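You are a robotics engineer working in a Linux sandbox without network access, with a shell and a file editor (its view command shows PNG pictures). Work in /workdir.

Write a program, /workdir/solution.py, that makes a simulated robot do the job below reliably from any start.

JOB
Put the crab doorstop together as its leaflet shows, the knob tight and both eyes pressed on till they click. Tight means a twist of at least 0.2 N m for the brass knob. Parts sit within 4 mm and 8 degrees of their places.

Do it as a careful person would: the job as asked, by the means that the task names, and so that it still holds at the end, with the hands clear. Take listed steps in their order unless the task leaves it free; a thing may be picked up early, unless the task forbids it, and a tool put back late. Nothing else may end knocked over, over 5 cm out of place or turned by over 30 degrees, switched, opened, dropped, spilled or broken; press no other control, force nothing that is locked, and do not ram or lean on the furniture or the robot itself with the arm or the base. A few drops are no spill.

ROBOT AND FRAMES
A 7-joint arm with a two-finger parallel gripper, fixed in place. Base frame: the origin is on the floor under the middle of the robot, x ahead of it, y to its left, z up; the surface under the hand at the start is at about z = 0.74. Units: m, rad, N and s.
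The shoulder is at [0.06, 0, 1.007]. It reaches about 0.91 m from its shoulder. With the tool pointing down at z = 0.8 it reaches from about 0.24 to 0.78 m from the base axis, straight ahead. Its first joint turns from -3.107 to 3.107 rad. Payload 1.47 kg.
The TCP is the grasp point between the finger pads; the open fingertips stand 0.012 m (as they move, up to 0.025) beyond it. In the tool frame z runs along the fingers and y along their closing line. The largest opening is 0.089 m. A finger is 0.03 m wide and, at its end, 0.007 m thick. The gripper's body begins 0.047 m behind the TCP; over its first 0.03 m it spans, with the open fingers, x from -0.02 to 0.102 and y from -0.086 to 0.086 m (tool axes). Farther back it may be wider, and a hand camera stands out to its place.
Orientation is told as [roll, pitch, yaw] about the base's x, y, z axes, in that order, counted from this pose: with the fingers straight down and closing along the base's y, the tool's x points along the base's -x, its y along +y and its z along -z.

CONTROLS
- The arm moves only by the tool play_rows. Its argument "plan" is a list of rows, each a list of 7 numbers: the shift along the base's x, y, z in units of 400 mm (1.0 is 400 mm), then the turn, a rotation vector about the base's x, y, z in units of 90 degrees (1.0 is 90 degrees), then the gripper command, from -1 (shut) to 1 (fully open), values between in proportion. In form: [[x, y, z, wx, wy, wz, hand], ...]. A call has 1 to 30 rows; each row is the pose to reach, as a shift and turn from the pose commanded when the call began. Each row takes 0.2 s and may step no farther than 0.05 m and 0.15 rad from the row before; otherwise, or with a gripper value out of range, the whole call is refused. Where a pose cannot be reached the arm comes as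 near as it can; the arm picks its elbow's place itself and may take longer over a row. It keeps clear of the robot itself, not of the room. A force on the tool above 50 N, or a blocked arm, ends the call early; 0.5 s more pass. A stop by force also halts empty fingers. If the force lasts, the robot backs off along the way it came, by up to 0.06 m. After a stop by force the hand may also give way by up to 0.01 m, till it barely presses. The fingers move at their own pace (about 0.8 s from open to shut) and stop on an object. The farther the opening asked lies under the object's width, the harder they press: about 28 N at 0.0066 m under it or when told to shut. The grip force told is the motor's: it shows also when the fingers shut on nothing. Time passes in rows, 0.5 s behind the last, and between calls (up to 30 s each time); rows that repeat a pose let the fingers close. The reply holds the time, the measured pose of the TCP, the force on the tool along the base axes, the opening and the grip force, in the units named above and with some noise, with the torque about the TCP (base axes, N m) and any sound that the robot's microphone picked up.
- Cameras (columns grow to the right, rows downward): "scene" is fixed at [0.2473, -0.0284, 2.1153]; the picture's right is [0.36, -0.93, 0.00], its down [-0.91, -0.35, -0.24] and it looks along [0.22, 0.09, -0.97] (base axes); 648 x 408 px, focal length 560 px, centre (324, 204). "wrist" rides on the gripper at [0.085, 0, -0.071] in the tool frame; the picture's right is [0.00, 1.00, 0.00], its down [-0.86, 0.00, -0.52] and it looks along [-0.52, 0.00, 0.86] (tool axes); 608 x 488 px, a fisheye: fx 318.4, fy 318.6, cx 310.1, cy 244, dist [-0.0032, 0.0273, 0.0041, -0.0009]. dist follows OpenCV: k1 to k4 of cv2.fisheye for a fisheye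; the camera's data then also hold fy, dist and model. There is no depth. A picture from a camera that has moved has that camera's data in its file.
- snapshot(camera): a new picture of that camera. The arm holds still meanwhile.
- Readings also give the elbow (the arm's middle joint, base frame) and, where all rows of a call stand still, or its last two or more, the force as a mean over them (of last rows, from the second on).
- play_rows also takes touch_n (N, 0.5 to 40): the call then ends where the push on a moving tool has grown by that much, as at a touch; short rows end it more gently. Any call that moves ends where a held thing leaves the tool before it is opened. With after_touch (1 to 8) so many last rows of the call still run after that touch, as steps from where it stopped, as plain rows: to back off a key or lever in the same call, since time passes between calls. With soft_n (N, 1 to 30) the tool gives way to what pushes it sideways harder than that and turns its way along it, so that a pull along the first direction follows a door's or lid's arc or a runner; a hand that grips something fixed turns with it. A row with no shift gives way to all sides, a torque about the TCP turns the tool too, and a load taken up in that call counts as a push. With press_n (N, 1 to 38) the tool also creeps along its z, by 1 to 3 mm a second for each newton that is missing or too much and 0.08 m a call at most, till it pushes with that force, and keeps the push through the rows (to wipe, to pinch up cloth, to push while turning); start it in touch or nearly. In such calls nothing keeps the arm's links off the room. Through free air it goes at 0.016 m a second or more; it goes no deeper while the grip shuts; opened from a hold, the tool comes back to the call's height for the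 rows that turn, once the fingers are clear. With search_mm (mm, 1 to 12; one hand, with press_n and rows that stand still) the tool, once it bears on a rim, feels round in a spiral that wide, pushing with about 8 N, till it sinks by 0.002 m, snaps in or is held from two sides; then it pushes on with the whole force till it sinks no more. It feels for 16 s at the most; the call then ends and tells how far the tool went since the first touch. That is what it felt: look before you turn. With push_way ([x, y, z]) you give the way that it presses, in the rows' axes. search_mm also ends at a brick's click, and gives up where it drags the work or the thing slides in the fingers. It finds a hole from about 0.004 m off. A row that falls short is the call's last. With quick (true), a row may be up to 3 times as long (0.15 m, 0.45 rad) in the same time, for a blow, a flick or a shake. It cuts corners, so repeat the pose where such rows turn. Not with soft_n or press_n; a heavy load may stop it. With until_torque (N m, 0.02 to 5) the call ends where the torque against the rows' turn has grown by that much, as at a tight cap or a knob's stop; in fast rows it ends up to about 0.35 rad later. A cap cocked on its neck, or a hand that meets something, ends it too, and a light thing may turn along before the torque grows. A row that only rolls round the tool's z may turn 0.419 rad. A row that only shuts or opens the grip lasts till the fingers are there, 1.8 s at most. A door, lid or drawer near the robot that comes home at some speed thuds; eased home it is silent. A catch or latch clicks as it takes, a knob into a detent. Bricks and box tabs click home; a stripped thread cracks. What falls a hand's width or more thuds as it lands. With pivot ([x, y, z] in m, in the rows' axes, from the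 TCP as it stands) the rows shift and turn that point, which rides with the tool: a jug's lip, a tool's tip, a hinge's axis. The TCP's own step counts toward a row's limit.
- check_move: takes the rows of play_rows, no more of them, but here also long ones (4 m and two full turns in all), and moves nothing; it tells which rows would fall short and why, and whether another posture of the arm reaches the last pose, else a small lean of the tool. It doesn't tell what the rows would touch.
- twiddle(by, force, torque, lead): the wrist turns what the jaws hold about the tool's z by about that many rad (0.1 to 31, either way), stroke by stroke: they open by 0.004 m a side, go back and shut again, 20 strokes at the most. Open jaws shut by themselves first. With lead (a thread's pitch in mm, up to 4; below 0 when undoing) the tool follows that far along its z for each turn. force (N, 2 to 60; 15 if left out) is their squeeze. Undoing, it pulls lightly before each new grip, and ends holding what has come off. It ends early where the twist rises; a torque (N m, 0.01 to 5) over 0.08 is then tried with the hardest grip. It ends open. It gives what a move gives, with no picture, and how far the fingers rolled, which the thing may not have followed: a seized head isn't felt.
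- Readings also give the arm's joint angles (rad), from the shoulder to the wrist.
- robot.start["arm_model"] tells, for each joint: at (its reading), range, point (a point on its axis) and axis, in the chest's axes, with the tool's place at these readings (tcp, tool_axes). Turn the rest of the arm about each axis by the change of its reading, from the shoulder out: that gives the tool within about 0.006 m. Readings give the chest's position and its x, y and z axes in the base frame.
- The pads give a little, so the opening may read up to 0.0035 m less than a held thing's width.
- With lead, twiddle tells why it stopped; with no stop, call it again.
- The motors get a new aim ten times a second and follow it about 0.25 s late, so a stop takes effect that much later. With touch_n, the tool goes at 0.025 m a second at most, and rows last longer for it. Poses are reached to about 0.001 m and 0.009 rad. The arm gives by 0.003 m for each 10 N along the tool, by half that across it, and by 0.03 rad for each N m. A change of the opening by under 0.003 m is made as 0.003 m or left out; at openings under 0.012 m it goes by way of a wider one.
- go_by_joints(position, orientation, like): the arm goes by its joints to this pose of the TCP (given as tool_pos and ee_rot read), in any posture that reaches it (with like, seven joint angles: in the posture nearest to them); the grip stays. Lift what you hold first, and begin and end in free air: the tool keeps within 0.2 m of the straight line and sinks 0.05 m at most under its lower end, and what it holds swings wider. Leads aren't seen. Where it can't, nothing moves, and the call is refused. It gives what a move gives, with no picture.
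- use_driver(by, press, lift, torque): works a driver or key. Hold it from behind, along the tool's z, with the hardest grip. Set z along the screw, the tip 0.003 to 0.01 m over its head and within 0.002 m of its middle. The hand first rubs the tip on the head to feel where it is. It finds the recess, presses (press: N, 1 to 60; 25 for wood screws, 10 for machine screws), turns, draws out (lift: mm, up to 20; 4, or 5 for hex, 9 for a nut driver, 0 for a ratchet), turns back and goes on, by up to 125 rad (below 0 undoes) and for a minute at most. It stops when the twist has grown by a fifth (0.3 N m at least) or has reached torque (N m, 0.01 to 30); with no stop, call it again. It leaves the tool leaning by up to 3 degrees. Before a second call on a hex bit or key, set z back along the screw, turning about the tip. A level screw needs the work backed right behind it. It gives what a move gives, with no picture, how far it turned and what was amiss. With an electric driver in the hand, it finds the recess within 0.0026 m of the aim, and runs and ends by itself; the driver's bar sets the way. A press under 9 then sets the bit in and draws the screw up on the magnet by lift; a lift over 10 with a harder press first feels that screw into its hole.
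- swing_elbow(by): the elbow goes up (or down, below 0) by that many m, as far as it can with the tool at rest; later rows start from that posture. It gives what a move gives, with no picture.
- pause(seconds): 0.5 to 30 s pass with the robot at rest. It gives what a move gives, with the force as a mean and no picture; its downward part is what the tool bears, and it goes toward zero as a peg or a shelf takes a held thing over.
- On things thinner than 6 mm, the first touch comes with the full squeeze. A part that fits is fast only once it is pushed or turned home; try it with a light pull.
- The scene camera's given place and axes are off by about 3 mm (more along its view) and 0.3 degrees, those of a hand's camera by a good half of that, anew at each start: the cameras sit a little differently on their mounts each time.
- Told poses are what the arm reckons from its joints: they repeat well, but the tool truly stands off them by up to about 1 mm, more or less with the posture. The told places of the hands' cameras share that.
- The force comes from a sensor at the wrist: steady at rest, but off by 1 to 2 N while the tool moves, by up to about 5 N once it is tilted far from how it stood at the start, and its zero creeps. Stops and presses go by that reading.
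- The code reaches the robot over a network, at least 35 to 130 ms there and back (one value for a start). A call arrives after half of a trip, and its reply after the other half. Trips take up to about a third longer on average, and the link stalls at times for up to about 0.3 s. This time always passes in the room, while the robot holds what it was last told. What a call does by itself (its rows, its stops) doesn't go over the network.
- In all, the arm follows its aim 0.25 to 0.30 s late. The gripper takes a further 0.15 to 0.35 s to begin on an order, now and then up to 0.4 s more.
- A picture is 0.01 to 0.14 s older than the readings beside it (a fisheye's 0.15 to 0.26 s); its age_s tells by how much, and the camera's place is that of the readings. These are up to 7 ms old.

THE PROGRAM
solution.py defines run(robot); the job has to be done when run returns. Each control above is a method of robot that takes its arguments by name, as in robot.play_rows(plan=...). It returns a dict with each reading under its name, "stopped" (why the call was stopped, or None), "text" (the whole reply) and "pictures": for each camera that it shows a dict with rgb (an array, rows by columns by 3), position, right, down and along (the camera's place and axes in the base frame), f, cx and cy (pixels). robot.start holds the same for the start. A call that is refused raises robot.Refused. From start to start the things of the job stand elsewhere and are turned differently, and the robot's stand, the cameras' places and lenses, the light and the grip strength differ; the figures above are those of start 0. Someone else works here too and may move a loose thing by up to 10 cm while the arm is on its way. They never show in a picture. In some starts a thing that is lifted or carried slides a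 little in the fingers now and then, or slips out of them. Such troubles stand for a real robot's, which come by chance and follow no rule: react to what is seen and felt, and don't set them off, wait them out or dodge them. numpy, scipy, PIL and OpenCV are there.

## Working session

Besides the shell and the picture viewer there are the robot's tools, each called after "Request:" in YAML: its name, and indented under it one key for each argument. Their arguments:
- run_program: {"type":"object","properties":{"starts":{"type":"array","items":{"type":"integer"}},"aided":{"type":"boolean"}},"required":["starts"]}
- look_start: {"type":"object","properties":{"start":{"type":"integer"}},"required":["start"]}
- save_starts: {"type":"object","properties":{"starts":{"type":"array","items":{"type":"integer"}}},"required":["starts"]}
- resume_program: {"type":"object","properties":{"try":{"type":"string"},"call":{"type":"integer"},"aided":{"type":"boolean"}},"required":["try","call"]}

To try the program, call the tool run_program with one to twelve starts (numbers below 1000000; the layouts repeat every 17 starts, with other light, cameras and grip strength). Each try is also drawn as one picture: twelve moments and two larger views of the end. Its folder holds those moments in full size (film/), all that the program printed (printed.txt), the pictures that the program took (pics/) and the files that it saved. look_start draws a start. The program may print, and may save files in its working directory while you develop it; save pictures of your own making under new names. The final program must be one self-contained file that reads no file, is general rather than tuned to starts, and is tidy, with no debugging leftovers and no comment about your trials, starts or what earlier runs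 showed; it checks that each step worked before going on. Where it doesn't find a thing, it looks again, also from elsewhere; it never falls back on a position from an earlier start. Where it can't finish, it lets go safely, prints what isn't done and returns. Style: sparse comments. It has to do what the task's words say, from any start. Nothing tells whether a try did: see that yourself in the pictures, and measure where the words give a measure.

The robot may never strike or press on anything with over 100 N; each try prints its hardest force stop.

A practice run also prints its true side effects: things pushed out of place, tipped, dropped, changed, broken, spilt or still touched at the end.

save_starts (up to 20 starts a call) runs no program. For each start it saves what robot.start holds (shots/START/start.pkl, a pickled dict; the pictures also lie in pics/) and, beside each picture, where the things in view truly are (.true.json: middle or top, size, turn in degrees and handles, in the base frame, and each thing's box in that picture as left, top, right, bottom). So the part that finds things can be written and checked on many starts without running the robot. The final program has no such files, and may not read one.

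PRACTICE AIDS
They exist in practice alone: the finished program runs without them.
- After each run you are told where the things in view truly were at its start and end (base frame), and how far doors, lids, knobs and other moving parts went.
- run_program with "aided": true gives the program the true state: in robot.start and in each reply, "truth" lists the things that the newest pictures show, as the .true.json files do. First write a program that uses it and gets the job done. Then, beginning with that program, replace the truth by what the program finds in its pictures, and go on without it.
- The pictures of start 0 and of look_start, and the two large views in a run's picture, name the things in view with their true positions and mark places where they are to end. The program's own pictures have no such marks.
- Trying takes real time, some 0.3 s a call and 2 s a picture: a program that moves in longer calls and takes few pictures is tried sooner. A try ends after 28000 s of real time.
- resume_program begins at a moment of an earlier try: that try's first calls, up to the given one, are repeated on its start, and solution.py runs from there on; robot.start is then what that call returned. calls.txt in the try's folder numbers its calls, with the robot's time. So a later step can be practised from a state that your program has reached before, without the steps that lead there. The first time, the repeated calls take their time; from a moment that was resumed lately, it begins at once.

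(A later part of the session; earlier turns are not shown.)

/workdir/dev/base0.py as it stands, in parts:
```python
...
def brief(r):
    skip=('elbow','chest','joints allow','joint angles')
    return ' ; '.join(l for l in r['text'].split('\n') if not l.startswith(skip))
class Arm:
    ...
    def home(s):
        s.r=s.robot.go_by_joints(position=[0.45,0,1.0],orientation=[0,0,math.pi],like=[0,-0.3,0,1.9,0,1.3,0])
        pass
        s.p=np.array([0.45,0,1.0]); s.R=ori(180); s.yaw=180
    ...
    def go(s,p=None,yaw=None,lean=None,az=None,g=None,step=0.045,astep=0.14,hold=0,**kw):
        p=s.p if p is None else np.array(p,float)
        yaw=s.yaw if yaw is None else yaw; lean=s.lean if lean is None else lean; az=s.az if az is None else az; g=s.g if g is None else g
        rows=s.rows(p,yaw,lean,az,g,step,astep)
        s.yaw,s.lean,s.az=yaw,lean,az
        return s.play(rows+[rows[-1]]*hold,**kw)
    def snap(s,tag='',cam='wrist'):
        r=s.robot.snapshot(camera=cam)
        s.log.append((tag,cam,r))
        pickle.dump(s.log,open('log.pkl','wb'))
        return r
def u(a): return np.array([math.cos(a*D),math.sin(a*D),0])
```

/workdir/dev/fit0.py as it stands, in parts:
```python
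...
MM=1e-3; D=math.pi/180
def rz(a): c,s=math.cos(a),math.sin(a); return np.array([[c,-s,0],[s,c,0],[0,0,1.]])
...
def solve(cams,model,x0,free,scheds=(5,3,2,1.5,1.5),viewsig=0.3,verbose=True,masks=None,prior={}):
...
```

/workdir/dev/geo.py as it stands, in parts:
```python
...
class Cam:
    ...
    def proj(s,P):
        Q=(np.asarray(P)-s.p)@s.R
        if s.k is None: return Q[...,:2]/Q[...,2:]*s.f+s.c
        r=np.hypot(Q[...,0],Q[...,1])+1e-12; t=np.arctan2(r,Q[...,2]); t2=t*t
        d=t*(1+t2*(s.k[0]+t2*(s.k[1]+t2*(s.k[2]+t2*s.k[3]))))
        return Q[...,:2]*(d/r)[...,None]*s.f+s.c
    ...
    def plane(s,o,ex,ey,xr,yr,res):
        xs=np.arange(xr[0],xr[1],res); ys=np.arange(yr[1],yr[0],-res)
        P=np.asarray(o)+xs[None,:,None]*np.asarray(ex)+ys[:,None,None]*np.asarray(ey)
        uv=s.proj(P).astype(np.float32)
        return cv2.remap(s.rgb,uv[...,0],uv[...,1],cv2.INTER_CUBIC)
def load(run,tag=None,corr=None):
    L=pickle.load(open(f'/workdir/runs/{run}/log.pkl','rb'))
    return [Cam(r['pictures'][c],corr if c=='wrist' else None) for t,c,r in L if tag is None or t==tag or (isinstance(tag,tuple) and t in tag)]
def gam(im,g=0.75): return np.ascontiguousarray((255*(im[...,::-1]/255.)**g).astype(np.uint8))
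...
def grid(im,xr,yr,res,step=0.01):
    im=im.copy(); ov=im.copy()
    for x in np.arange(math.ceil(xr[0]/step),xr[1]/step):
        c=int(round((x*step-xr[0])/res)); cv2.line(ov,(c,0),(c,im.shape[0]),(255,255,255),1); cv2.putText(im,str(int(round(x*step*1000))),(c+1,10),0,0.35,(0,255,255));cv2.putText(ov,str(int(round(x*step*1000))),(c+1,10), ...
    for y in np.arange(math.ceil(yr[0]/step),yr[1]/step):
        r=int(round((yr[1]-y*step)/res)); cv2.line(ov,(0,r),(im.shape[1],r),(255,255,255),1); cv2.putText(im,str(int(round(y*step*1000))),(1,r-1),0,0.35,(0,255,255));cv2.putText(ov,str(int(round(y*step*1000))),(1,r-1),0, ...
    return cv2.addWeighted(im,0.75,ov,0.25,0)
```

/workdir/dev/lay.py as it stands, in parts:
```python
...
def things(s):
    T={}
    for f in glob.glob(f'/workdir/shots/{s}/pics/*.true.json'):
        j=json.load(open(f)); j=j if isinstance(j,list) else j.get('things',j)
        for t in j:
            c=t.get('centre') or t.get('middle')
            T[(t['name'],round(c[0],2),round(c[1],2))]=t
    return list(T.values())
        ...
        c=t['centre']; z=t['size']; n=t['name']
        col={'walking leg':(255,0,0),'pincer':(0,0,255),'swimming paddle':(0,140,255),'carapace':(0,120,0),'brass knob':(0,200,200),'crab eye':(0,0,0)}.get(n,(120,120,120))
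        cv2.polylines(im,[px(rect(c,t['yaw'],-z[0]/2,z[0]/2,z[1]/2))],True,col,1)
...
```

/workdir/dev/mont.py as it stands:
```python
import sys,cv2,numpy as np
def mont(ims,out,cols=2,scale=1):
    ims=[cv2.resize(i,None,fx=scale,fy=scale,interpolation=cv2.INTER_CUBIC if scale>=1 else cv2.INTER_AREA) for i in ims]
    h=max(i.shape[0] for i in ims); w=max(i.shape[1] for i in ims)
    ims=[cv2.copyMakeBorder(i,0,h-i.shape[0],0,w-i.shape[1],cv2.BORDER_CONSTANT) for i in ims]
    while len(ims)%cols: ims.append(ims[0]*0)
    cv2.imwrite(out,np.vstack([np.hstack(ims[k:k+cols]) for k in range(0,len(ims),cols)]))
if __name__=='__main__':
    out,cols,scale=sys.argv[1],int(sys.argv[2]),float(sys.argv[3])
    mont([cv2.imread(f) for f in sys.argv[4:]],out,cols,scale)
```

View /workdir/v/a.png

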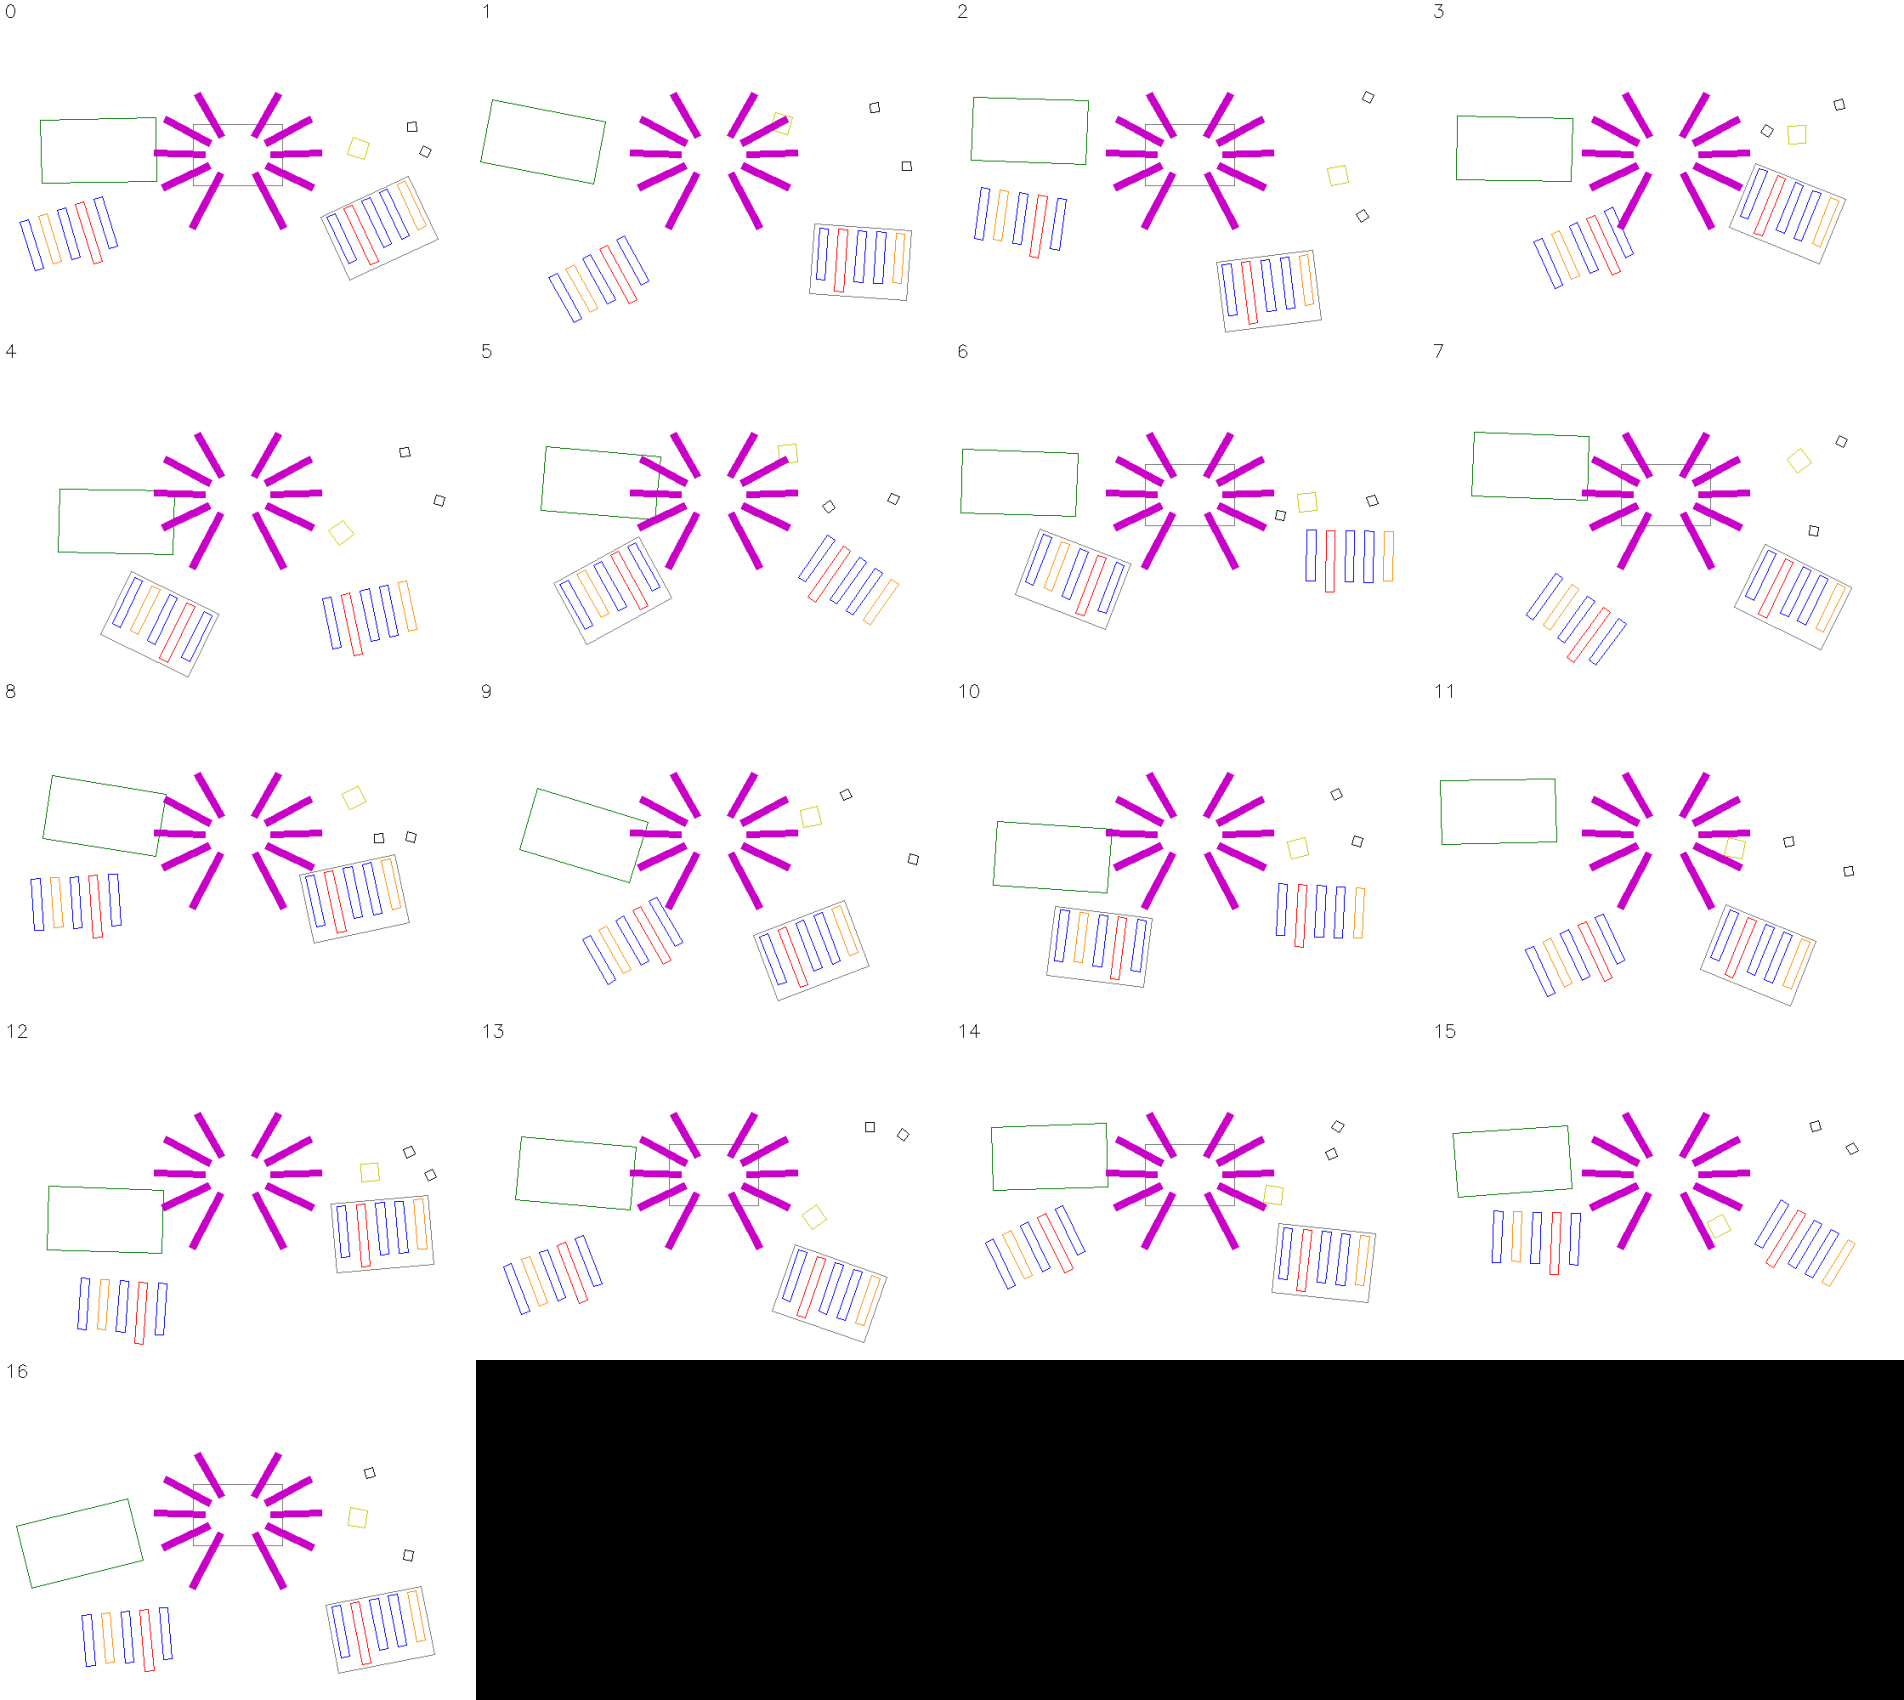

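```bash
cd /workdir
cd dev && cat > col.py <<'EOF'
from geo import *
import lay
D=math.pi/180
def chroma(rgb):
    l=np.log(cv2.GaussianBlur(rgb.astype(np.float32),(0,0),0.7)+6)
    return np.dstack([l[...,0]-l[...,1],l[...,2]-l[...,1],l[...,1]])
def pts(t):
    c=np.array(t['centre']); u=np.array([math.cos(t['yaw']*D),math.sin(t['yaw']*D),0]); v=np.array([-u[1],u[0],0]); n=t['name']; c[2]=.74
    Z=np.array([0,0,1.])
    if n in('walking leg','pincer','swimming paddle'):
        h=c-u*(t['size'][0]/2-.008); return [h+u*x+Z*.034 for x in (.014,.02,.026)]
    if n=='carapace': return [c+u*a+v*b+Z*.005 for a in(-.05,.05) for b in(-.02,0,.02)]
    if n=='crab belly': return [c+u*a+v*b+Z*.016 for a in(-.04,.04) for b in(-.02,0,.02)]
    if n=='brass knob': return [c+u*a+v*b+Z*.018 for a in(-.007,.007) for b in(-.007,.007)]
    if n=='crab eye': return [c+Z*.017]
    return []
for s in range(6):
    cs=load('006_start%d'%s,'over'); out={}
    T=pickle.load(open('../runs/006_start%d/log.pkl'%s,'rb'))[1][2]['truth']
    ws=[]
    for c in cs:
        ch=chroma(c.rgb); w=np.median(ch[60:290,150:460].reshape(-1,3),0); ws.append(w.round(2).tolist())
        for t in T:
            for p in pts(t):
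                q=c.proj(p)
                if 130<q[0]<480 and 0<q[1]<290: out.setdefault(t['name'].split()[-1],[]).append(ch[int(q[1]),int(q[0])]-w)
    print(s,ws); print('   ',' '.join(f'{k}{np.median(v,0).round(2).tolist()}'.replace(' ','') for k,v in sorted((k,np.array(v,float)) for k,v in out.items())))
for s in range(17):
    p=pickle.load(open(f'../shots/{s}/start.pkl','rb'))['pictures']['wrist']; ch=chroma(p['rgb'])
    print(s,np.median(ch[60:290,150:460].reshape(-1,3),0).round(2),p['f'],p['cx'],p['cy'],end=' | ')
EOF
python col.py
```

```text
0 [[0.25999999046325684, -0.4000000059604645, 4.679999828338623], [0.25, -0.4000000059604645, 4.849999904632568], [0.25, -0.4000000059604645, 4.650000095367432]]
    belly[-0.14,0.17,0.23] carapace[-0.29,-0.06,-0.22] eye[-0.12,0.29,-1.09] knob[0.08,-0.82,-0.28] leg[-0.67,0.8,-0.48] paddle[0.43,-0.5,-0.33] pincer[0.85,0.21,-0.97]
1 [[0.30000001192092896, -0.44999998807907104, 4.570000171661377], [0.28999999165534973, -0.4399999976158142, 4.590000152587891], [0.28999999165534973, -0.44999998807907104, 4.519999980926514]]
    belly[-0.14,0.18,0.25] carapace[-0.33,-0.17,-0.35] eye[-0.15,0.34,-0.94] knob[0.08,-0.8,-0.26] leg[-0.76,0.86,-0.62] paddle[0.44,-0.71,-0.42] pincer[1.0,0.15,-1.18]
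2 [[0.20000000298023224, -0.3700000047683716, 4.599999904632568], [0.18000000715255737, -0.3499999940395355, 4.659999847412109], [0.18000000715255737, -0.3499999940395355, 4.579999923706055]]
    belly[-0.15,0.17,0.28] carapace[-0.31,-0.15,-0.27] eye[-0.16,0.3,-1.4] knob[0.07,-0.86,-0.4] leg[-0.48,0.7,-0.45] paddle[0.25,-0.05,-0.03] pincer[0.8,0.19,-0.94]
3 [[0.27000001072883606, -0.38999998569488525, 4.679999828338623], [0.25999999046325684, -0.3799999952316284, 4.690000057220459], [0.25999999046325684, -0.38999998569488525, 4.769999980926514]]
    belly[-0.15,0.17,0.28] carapace[-0.33,-0.16,-0.32] eye[-0.22,0.37,-0.76] knob[0.07,-0.81,-0.22] leg[-0.7,0.83,-0.55] paddle[0.44,-0.56,-0.39] pincer[0.89,0.21,-1.11]
4 [[0.20000000298023224, -0.33000001311302185, 4.619999885559082], [0.20000000298023224, -0.3400000035762787, 4.579999923706055], [0.2199999988079071, -0.3799999952316284, 4.78000020980835]]
    belly[-0.14,0.18,0.23] carapace[-0.34,-0.23,-0.32] eye[-0.2,0.31,-0.87] knob[0.07,-0.71,-0.24] leg[-0.75,0.85,-0.61] paddle[0.43,-0.63,-0.43]
5 [[0.2199999988079071, -0.3499999940395355, 4.590000152587891], [0.20000000298023224, -0.3400000035762787, 4.71999979019165], [0.20999999344348907, -0.3499999940395355, 4.619999885559082]]
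    belly[-0.15,0.17,0.28] carapace[-0.31,-0.08,-0.23] eye[-0.22,0.36,-0.92] knob[0.07,-0.75,-0.34] leg[-0.74,0.84,-0.58] paddle[0.44,-0.57,-0.36] pincer[0.94,0.19,-1.14]
0 [ 0.26 -0.4   4.8 ] 318.4 310.1 244.0 | 1 [ 0.29 -0.43  4.45] 318.4 310.1 244.0 | 2 [ 0.2  -0.35  4.6 ] 318.4 310.1 244.0 | 3 [ 0.27 -0.39  4.75] 318.4 310.1 244.0 | 4 [ 0.22 -0.36  4.69] 318.4 310.1 244.0 | 5 [ 0.21 -0.34  4.77] 318.4 310.1 244.0 | 6 [ 0.24 -0.4   4.7 ] 318.4 310.1 244.0 | 7 [ 0.24 -0.37  4.49] 318.4 310.1 244.0 | 8 [ 0.24 -0.43  4.33] 318.4 310.1 244.0 | 9 [ 0.21 -0.35  4.49] 318.4 310.1 244.0 | 10 [ 0.21 -0.37  4.71] 318.4 310.1 244.0 | 11 [ 0.23 -0.33  4.54] 318.4 310.1 244.0 | 12 [ 0.21 -0.35  4.89] 318.4 310.1 244.0 | 13 [ 0.23 -0.39  4.69] 318.4 310.1 244.0 | 14 [ 0.18 -0.34  4.63] 318.4 310.1 244.0 | 15 [ 0.3  -0.42  4.53] 318.4 310.1 244.0 | 16 [ 0.21 -0.34  4.6 ] 318.4 310.1 244.0 | 
```

```bash
cd /workdir && cat > dev/e6.py <<'EOF'
def u(a): return np.array([math.cos(a*D),math.sin(a*D),0])
G=lambda mm: mm/44.5-1
def run(robot):
    a=Arm(robot); a.home()
    def look(tag):
        a.r=robot.pause(seconds=0.8); return a.snap(tag)
    a.go([0.55,-0.2,0.97],180,31,0); T=look('over')['truth']
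    Z=np.array([0,0,1.])
    C=np.array([0.72,0.04,0])
    for yaw in (290,180,70):
        a.go(C+u(yaw)*0.04+[0,0,0.85],yaw,0); look('belly')
    spots=[(0.40,0.0),(0.47,-0.05),(0.55,0.04)]
    for n,sp in zip(('walking leg','pincer','swimming paddle'),spots):
        t=max([t for t in T if t['name']==n and t['centre'][1]<0],key=lambda t:t['centre'][1])
        yaw=t['yaw']%360; h=np.array(t['centre'])-u(yaw)*(t['size'][0]/2-.008); h[2]=.74
        p=h+u(yaw)*.034
        a.go(p+Z*.12,yaw,0,g=G(21)); a.go(p+Z*.10); look('pre_'+n)
        a.go(p+Z*.0465,step=0.02,touch_n=6); print(n,brief(a.r))
        a.go(g=-1,hold=3); print(brief(a.r))
        a.go(p+Z*.12,step=0.02); print(brief(a.r)); look('held_'+n)
        a.go([*sp,0.86],270); a.go([*sp,0.79],270,40,0); a.go([*sp,0.77],touch_n=2); print(brief(a.r))
        a.go(g=G(50),hold=5); print(brief(a.r)); a.go([*sp,0.88],270,0)
    for n,sp in zip(('brass knob','crab eye'),[(0.40,-0.13),(0.45,-0.14)]):
        t=min([t for t in T if t['name']==n],key=lambda t:np.hypot(*t['centre'][:2]))
        p=np.array(t['centre']); p[2]=.74; ln=15 if n=='brass knob' else 0
        a.go(p+Z*.14,180,ln,0,g=G(50 if ln else 30)); a.go(p+Z*.07); look('pre_'+n)
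        a.go(p+Z*.027-u(0)*(.004 if ln else 0),step=0.02,touch_n=6); print(n,brief(a.r))
        a.go(g=-1,hold=3); print(brief(a.r))
        a.go(p+Z*.12,step=0.02); print(brief(a.r)); look('held_'+n)
        a.go([*sp,0.86],180,0); a.go([*sp,0.80],180,70,0); a.go([*sp,0.79],touch_n=2); print(brief(a.r))
        a.go(g=G(60),hold=5); print(brief(a.r)); a.go([*sp,0.88],180,0)
    a.go([0.42,0,0.97],180,31,0,g=1); T=look('over')['truth']
    for t in T:
        if t['tilt']>5:
            print(t); c=np.array(t['centre'])
            for yaw in (90,180,270):
                a.go([*(c[:2]+u(yaw)[:2]*.03),0.835 if t['size'][0]>.05 else .81],yaw,22,yaw+180); look('lie_'+t['name'])
            a.go(a.p+Z*.03,180,0)
EOF
cat dev/base0.py dev/e6.py > solution.py
```

```text
(no output)
```

Request:
run_program:
  starts: [1]
  aided: true

```text
start 1: the program ran to its end; ended at 239 s after 130 calls; force stops 0; side effects: none; picture: runs/007_start1/film.png
truly, at the start (base frame, m): walking leg middle [0.461, 0.309, 0.775], turned -151.0 degrees; swimming paddle middle [0.479, 0.279, 0.769], turned -151.0 degrees; walking leg middle [0.495, 0.248, 0.775], turned -151.0 degrees; pincer middle [0.504, 0.213, 0.778], turned -151.0 degrees; walking leg middle [0.529, 0.187, 0.775], turned -151.0 degrees; walking leg middle [0.541, -0.156, 0.775], turned 176.0 degrees; pincer middle [0.529, -0.19, 0.778], turned 176.0 degrees; walking leg middle [0.536, -0.225, 0.775], turned 176.0 degrees; walking leg middle [0.534, -0.26, 0.775], turned 176.0 degrees; swimming paddle middle [0.533, -0.295, 0.769], turned 176.0 degrees; carapace middle [0.744, 0.349, 0.752], turned -101.0 degrees; brass knob middle [0.777, -0.082, 0.751], turned -106.0 degrees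; crab eye middle [0.806, -0.251, 0.752], turned -83.0 degrees; crab eye middle [0.7, -0.309, 0.752], turned -87.0 degrees; peg board middle [0.526, -0.225, 0.755], turned -94.0 degrees
truly, at the end (base frame, m): walking leg middle [0.461, 0.309, 0.775], turned -151.0 degrees; swimming paddle middle [0.479, 0.279, 0.769], turned -151.0 degrees; walking leg middle [0.495, 0.248, 0.775], turned -151.0 degrees; pincer middle [0.504, 0.213, 0.778], turned -151.0 degrees; walking leg middle [0.529, 0.187, 0.775], turned -151.0 degrees; walking leg middle [0.403, -0.008, 0.747], turned -88.0 degrees; pincer middle [0.464, -0.068, 0.748], turned -86.0 degrees; walking leg middle [0.536, -0.225, 0.775], turned 176.0 degrees; walking leg middle [0.534, -0.26, 0.775], turned 176.0 degrees; swimming paddle middle [0.551, 0.034, 0.747], turned -77.0 degrees; carapace middle [0.744, 0.349, 0.752], turned -101.0 degrees; brass knob middle [0.429, -0.13, 0.751], turned -113.0 degrees; crab eye middle [0.806, -0.251, 0.752], turned -83.0 degrees; crab eye middle [0.414, -0.172, 0.747], turned 131.0 degrees; peg board middle [0.526, -0.225, 0.755], turned -94.0 degrees; crab belly middle [0.72, 0.04, 0.775], turned -90.0 degrees
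8, -3.135] ; ft_force: [0.2, 0.9, 0.1] ; ft_torque: [-0.14, 0.03, -0.03] ; finger_gap: 0.0496 ; grasp_force: 0.1
clock: 105.7 ; tool_pos: [0.7732, -0.082, 0.7675] ; ee_rot: [0.003, 0.258, -3.14] ; ft_force: [0.4, 1.2, 1.3] ; mean force: [0.27, 0.99, 0.88] ; ft_torque: [-0.02, -0.02, -0.01] ; finger_gap: 0.0309 ; grasp_force: 27.7
clock: 107.3 ; tool_pos: [0.7761, -0.0827, 0.8599] ; ee_rot: [0.005, 0.257, -3.14] ; ft_force: [0.0, 0.6, -1.1] ; ft_torque: [-0.09, -0.01, -0.03] ; finger_gap: 0.0309 ; grasp_force: 27.8
clock: 115.8 ; tool_pos: [0.3996, -0.1307, 0.7899] ; ee_rot: [0.012, 1.218, -3.138] ; ft_force: [0.6, 1.0, -0.8] ; ft_torque: [-0.06, 0.05, -0.15] ; finger_gap: 0.0309 ; grasp_force: 27.7
clock: 118.4 ; tool_pos: [0.3997, -0.1306, 0.7901] ; ee_rot: [0.012, 1.218, -3.138] ; ft_force: [0.6, 1.2, 0.1] ; mean force: [0.63, 1.07, -0.07] ; ft_torque: [-0.07, 0.03, -0.18] ; finger_gap: 0.0601 ; grasp_force: 0.0
crab eye clock: 129.6 ; tool_pos: [0.6998, -0.3093, 0.7675] ; ee_rot: [0.007, -0.002, 3.14] ; ft_force: [0.0, 0.3, 0.2] ; ft_torque: [-0.02, -0.02, 0.01] ; finger_gap: 0.03 ; grasp_force: 0.1
clock: 131.6 ; tool_pos: [0.6997, -0.3093, 0.7672] ; ee_rot: [0.007, -0.002, 3.14] ; ft_force: [0.0, 0.6, 0.0] ; mean force: [0.01, 0.48, 0.0] ; ft_torque: [-0.06, -0.02, 0.01] ; finger_gap: 0.0155 ; grasp_force: 27.8
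clock: 133.4 ; tool_pos: [0.6995, -0.3095, 0.8598] ; ee_rot: [0.007, -0.002, 3.14] ; ft_force: [0.1, 0.3, 0.0] ; ft_torque: [-0.05, 0.02, 0.0] ; finger_gap: 0.0155 ; grasp_force: 28.0
clock: 140.6 ; tool_pos: [0.4501, -0.1402, 0.7904] ; ee_rot: [0.015, 1.222, -3.133] ; ft_force: [0.8, 1.5, 0.2] ; ft_torque: [-0.07, 0.07, -0.23] ; finger_gap: 0.0155 ; grasp_force: 27.6
clock: 143.2 ; tool_pos: [0.45, -0.1402, 0.7904] ; ee_rot: [0.015, 1.222, -3.133] ; ft_force: [0.7, 1.7, 0.3] ; mean force: [0.85, 1.66, 0.25] ; ft_torque: [-0.08, 0.08, -0.25] ; finger_gap: 0.0605 ; grasp_force: 0.0
{'name': 'walking leg', 'centre': [0.403, -0.008, 0.747], 'size': [0.093, 0.016, 0.058], 'yaw': -88.0, 'tilt': 90, 'foot_top_z': [0.738, 0.757]}
{'name': 'pincer', 'centre': [0.464, -0.068, 0.748], 'size': [0.112, 0.016, 0.064], 'yaw': -86.0, 'tilt': 90, 'foot_top_z': [0.739, 0.756]}
{'name': 'swimming paddle', 'centre': [0.551, 0.034, 0.747], 'size': [0.09, 0.016, 0.046], 'yaw': -77.0, 'tilt': 90, 'foot_top_z': [0.738, 0.756]}
{'name': 'crab eye', 'centre': [0.414, -0.172, 0.747], 'size': [0.016, 0.016, 0.025], 'yaw': 131.0, 'tilt': 85, 'foot_top_z': [0.736, 0.758]}
```

```bash
cd /workdir/dev && cat > g.py <<'EOF'
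import pickle
from geo import *
L=pickle.load(open('../runs/007_start1/log.pkl','rb')); print([t for t,_,_ in L])
im=lambda i:gam(L[i][2]['pictures']['wrist']['rgb'])
mont([im(i) for i in (4,5,7,9,10,11,12,13,14)],'../v/a.png',3,1)
EOF
python g.py; grep -v '^{' ../runs/007_start1/printed.txt | head -15 | sed 's/ee_rot[^;]*;//; s/ft_torque[^;]*;//' | cut -c1-230
```

```text
['over', 'belly', 'belly', 'belly', 'pre_walking leg', 'held_walking leg', 'pre_pincer', 'held_pincer', 'pre_swimming paddle', 'held_swimming paddle', 'pre_brass knob', 'held_brass knob', 'pre_crab eye', 'held_crab eye', 'over', 'lie_walking leg', 'lie_walking leg', 'lie_walking leg', 'lie_pincer', 'lie_pincer', 'lie_pincer', 'lie_swimming paddle', 'lie_swimming paddle', 'lie_swimming paddle', 'lie_crab eye', 'lie_crab eye', 'lie_crab eye']
walking leg clock: 32.4 ; tool_pos: [0.5458, -0.1562, 0.7866] ;  ft_force: [-0.1, 0.2, -0.1] ;  finger_gap: 0.0212 ; grasp_force: 0.0
clock: 34.3 ; tool_pos: [0.5458, -0.1563, 0.7867] ;  ft_force: [0.0, 0.1, 0.0] ; mean force: [-0.11, 0.19, -0.01] ;  finger_gap: 0.012 ; grasp_force: 28.1
clock: 35.7 ; tool_pos: [0.5446, -0.1565, 0.8601] ;  ft_force: [0.2, 0.3, -1.0] ;  finger_gap: 0.012 ; grasp_force: 28.4
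clock: 44.5 ; tool_pos: [0.4004, -0.0003, 0.775] ;  ft_force: [0.1, 0.4, -1.2] ;  finger_gap: 0.012 ; grasp_force: 28.9 ; stopped in row 1: the force on the tool changed by as much as was asked; the commanded pose now lies on the 
clock: 46.3 ; tool_pos: [0.4003, -0.0003, 0.7753] ;  ft_force: [0.5, 0.1, 1.4] ; mean force: [0.59, 0.44, 0.98] ;  finger_gap: 0.0504 ; grasp_force: 0.1
pincer clock: 56.5 ; tool_pos: [0.5423, -0.1903, 0.7864] ;  ft_force: [0.2, 0.2, -0.3] ;  finger_gap: 0.0212 ; grasp_force: 0.0
clock: 58.3 ; tool_pos: [0.5423, -0.1903, 0.7864] ;  ft_force: [0.3, 0.2, -0.3] ; mean force: [0.31, 0.22, -0.28] ;  finger_gap: 0.0141 ; grasp_force: 27.7
clock: 59.8 ; tool_pos: [0.5426, -0.1913, 0.8599] ;  ft_force: [-0.7, 0.1, -1.7] ;  finger_gap: 0.0141 ; grasp_force: 27.7
clock: 67.9 ; tool_pos: [0.4702, -0.0495, 0.7754] ;  ft_force: [0.5, 0.5, -0.5] ;  finger_gap: 0.0141 ; grasp_force: 28.4 ; stopped in row 1: the force on the tool changed by as much as was asked; the commanded pose now lies on th
clock: 69.7 ; tool_pos: [0.4699, -0.0498, 0.7755] ;  ft_force: [1.5, 1.0, 0.6] ; mean force: [1.3, 0.97, 0.58] ;  finger_gap: 0.0496 ; grasp_force: 0.0
swimming paddle clock: 80.1 ; tool_pos: [0.5349, -0.2953, 0.7864] ;  ft_force: [0.0, 0.4, 0.0] ;  finger_gap: 0.0204 ; grasp_force: 0.0
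clock: 81.9 ; tool_pos: [0.5353, -0.2958, 0.7863] ;  ft_force: [0.2, 0.0, 0.0] ; mean force: [0.28, -0.05, 0.08] ;  finger_gap: 0.012 ; grasp_force: 28.0
clock: 83.3 ; tool_pos: [0.5356, -0.2955, 0.8605] ;  ft_force: [0.0, 0.2, -1.1] ;  finger_gap: 0.012 ; grasp_force: 27.9
clock: 91.4 ; tool_pos: [0.5497, 0.04, 0.775] ;  ft_force: [0.4, 1.0, 0.1] ;  finger_gap: 0.012 ; grasp_force: 27.7 ; stopped in row 1: the force on the tool changed by as much as was asked; the commanded pose now lies on the row'
clock: 93.2 ; tool_pos: [0.5496, 0.04, 0.7752] ;  ft_force: [1.3, 0.4, 1.1] ; mean force: [1.19, 0.51, 0.91] ;  finger_gap: 0.0496 ; grasp_force: 0.2
```

View /workdir/v/a.png

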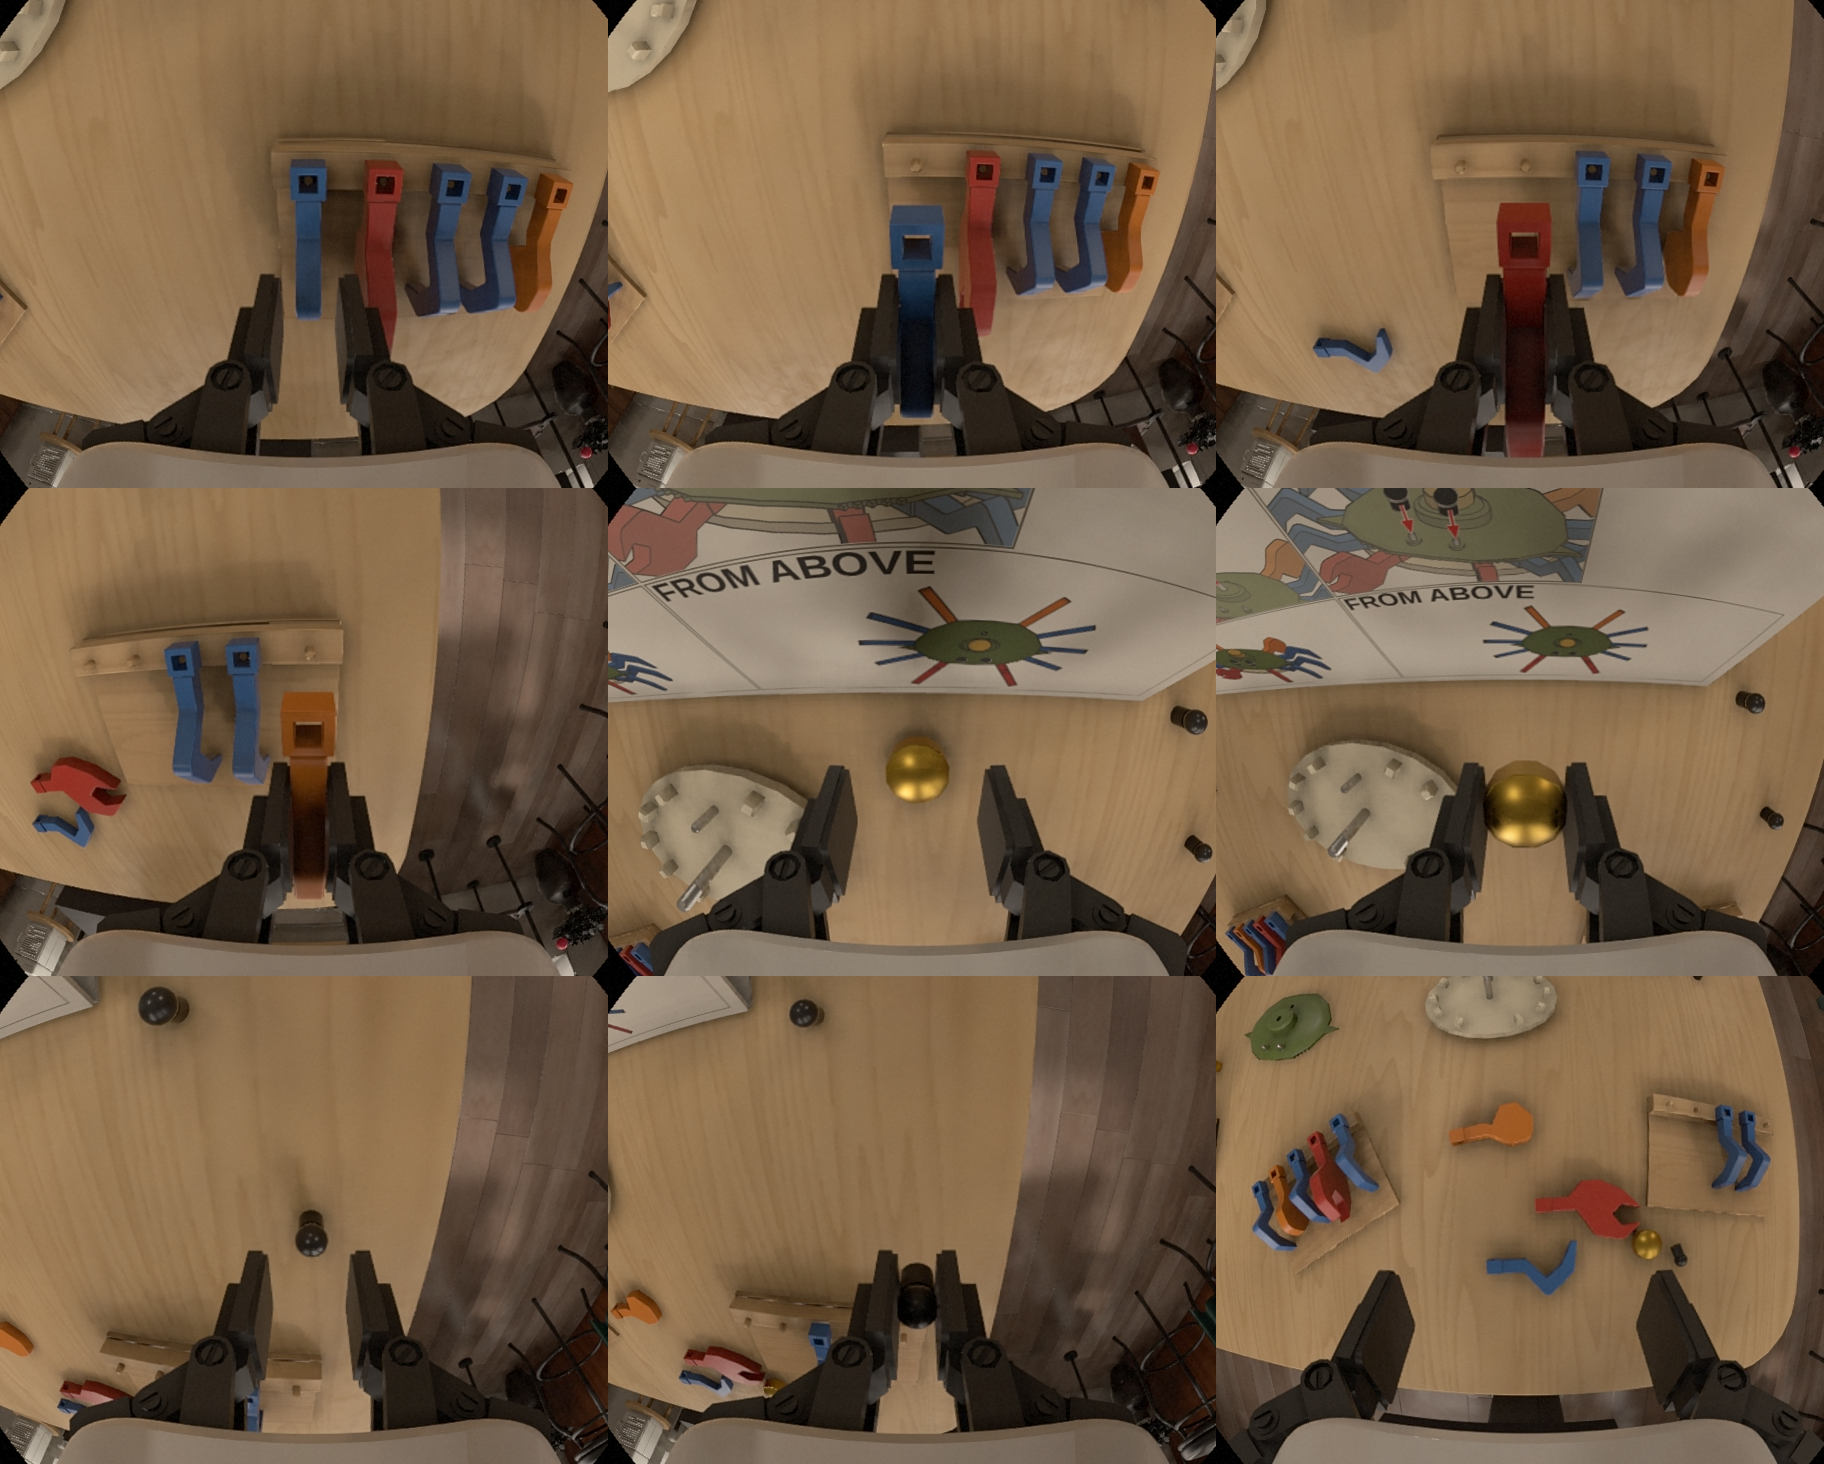

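```bash
cd /workdir/dev && cat > g.py <<'EOF'
from fit0 import *
import f_belly
x=pickle.load(open('belly.pkl','rb')); x.update(c0=0,c1=0,c2=0,c3=0,c4=0,c5=0,X=720,Y=40,yaw=-90)
cs=load('007_start1','belly')
x,sh=solve(cs,f_belly.model,x,['X','Y','yaw','c0','c1','c2','c3','c4','c5'],(10,6,3,2,1.5),viewsig=.3)
cc={k:x[k] for k in x if k[0]=='c'}; pickle.dump(cc,open('cc7.pkl','wb'))
corr=np.array([x['c%d'%i] for i in range(6)])*np.array([MM]*3+[D]*3)
out=[]
for n,c,yaw,L in (('walking leg',(.403,-.008),-88,.093),('pincer',(.464,-.068),-86,.112),('swimming paddle',(.551,.034),-77,.09)):
    cs=load('007_start1','lie_'+n,corr); R=rz(yaw*D); o=np.array([*c,.7535])-R[:,0]*(L/2-.008)
    xr=(-.015,.11); yr=(-.04,.04); res=.00014
    out.append(grid(gam(cs[2].plane(o,R[:,0],R[:,1],xr,yr,res),.6),xr,yr,res))
cs=load('007_start1','lie_crab eye',corr)
e=[]
for c in cs:
    q=c.proj([.414,-.172,.747]).astype(int); e.append(cv2.resize(gam(c.rgb,.45)[q[1]-36:q[1]+36,q[0]-36:q[0]+36],None,fx=4,fy=4,interpolation=cv2.INTER_CUBIC))
out.append(np.hstack(e))
mont(out,'../v/a.png',2,1)
EOF
python g.py
```

```text
X=719.77(0.30) Y=40.18(0.18) yaw=-85.43(13.93) c0=-2.80(10.70) c1=0.20(0.62) c2=1.83(0.42) c3=-0.09(0.06) c4=2.32(7.21) c5=-3.87(11.92)
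pegb:42/0.23 pegt:83/0.27 pegv:43/0.23 pinv:6/0.25 plt:151/0.08 studtipt:11/0.11 studv:6/0.20 tipt:99/0.15
dv [[-0.03, -0.03, -0.2], [0.05, -0.01, 0.04], [-0.02, 0.04, 0.12]]
```

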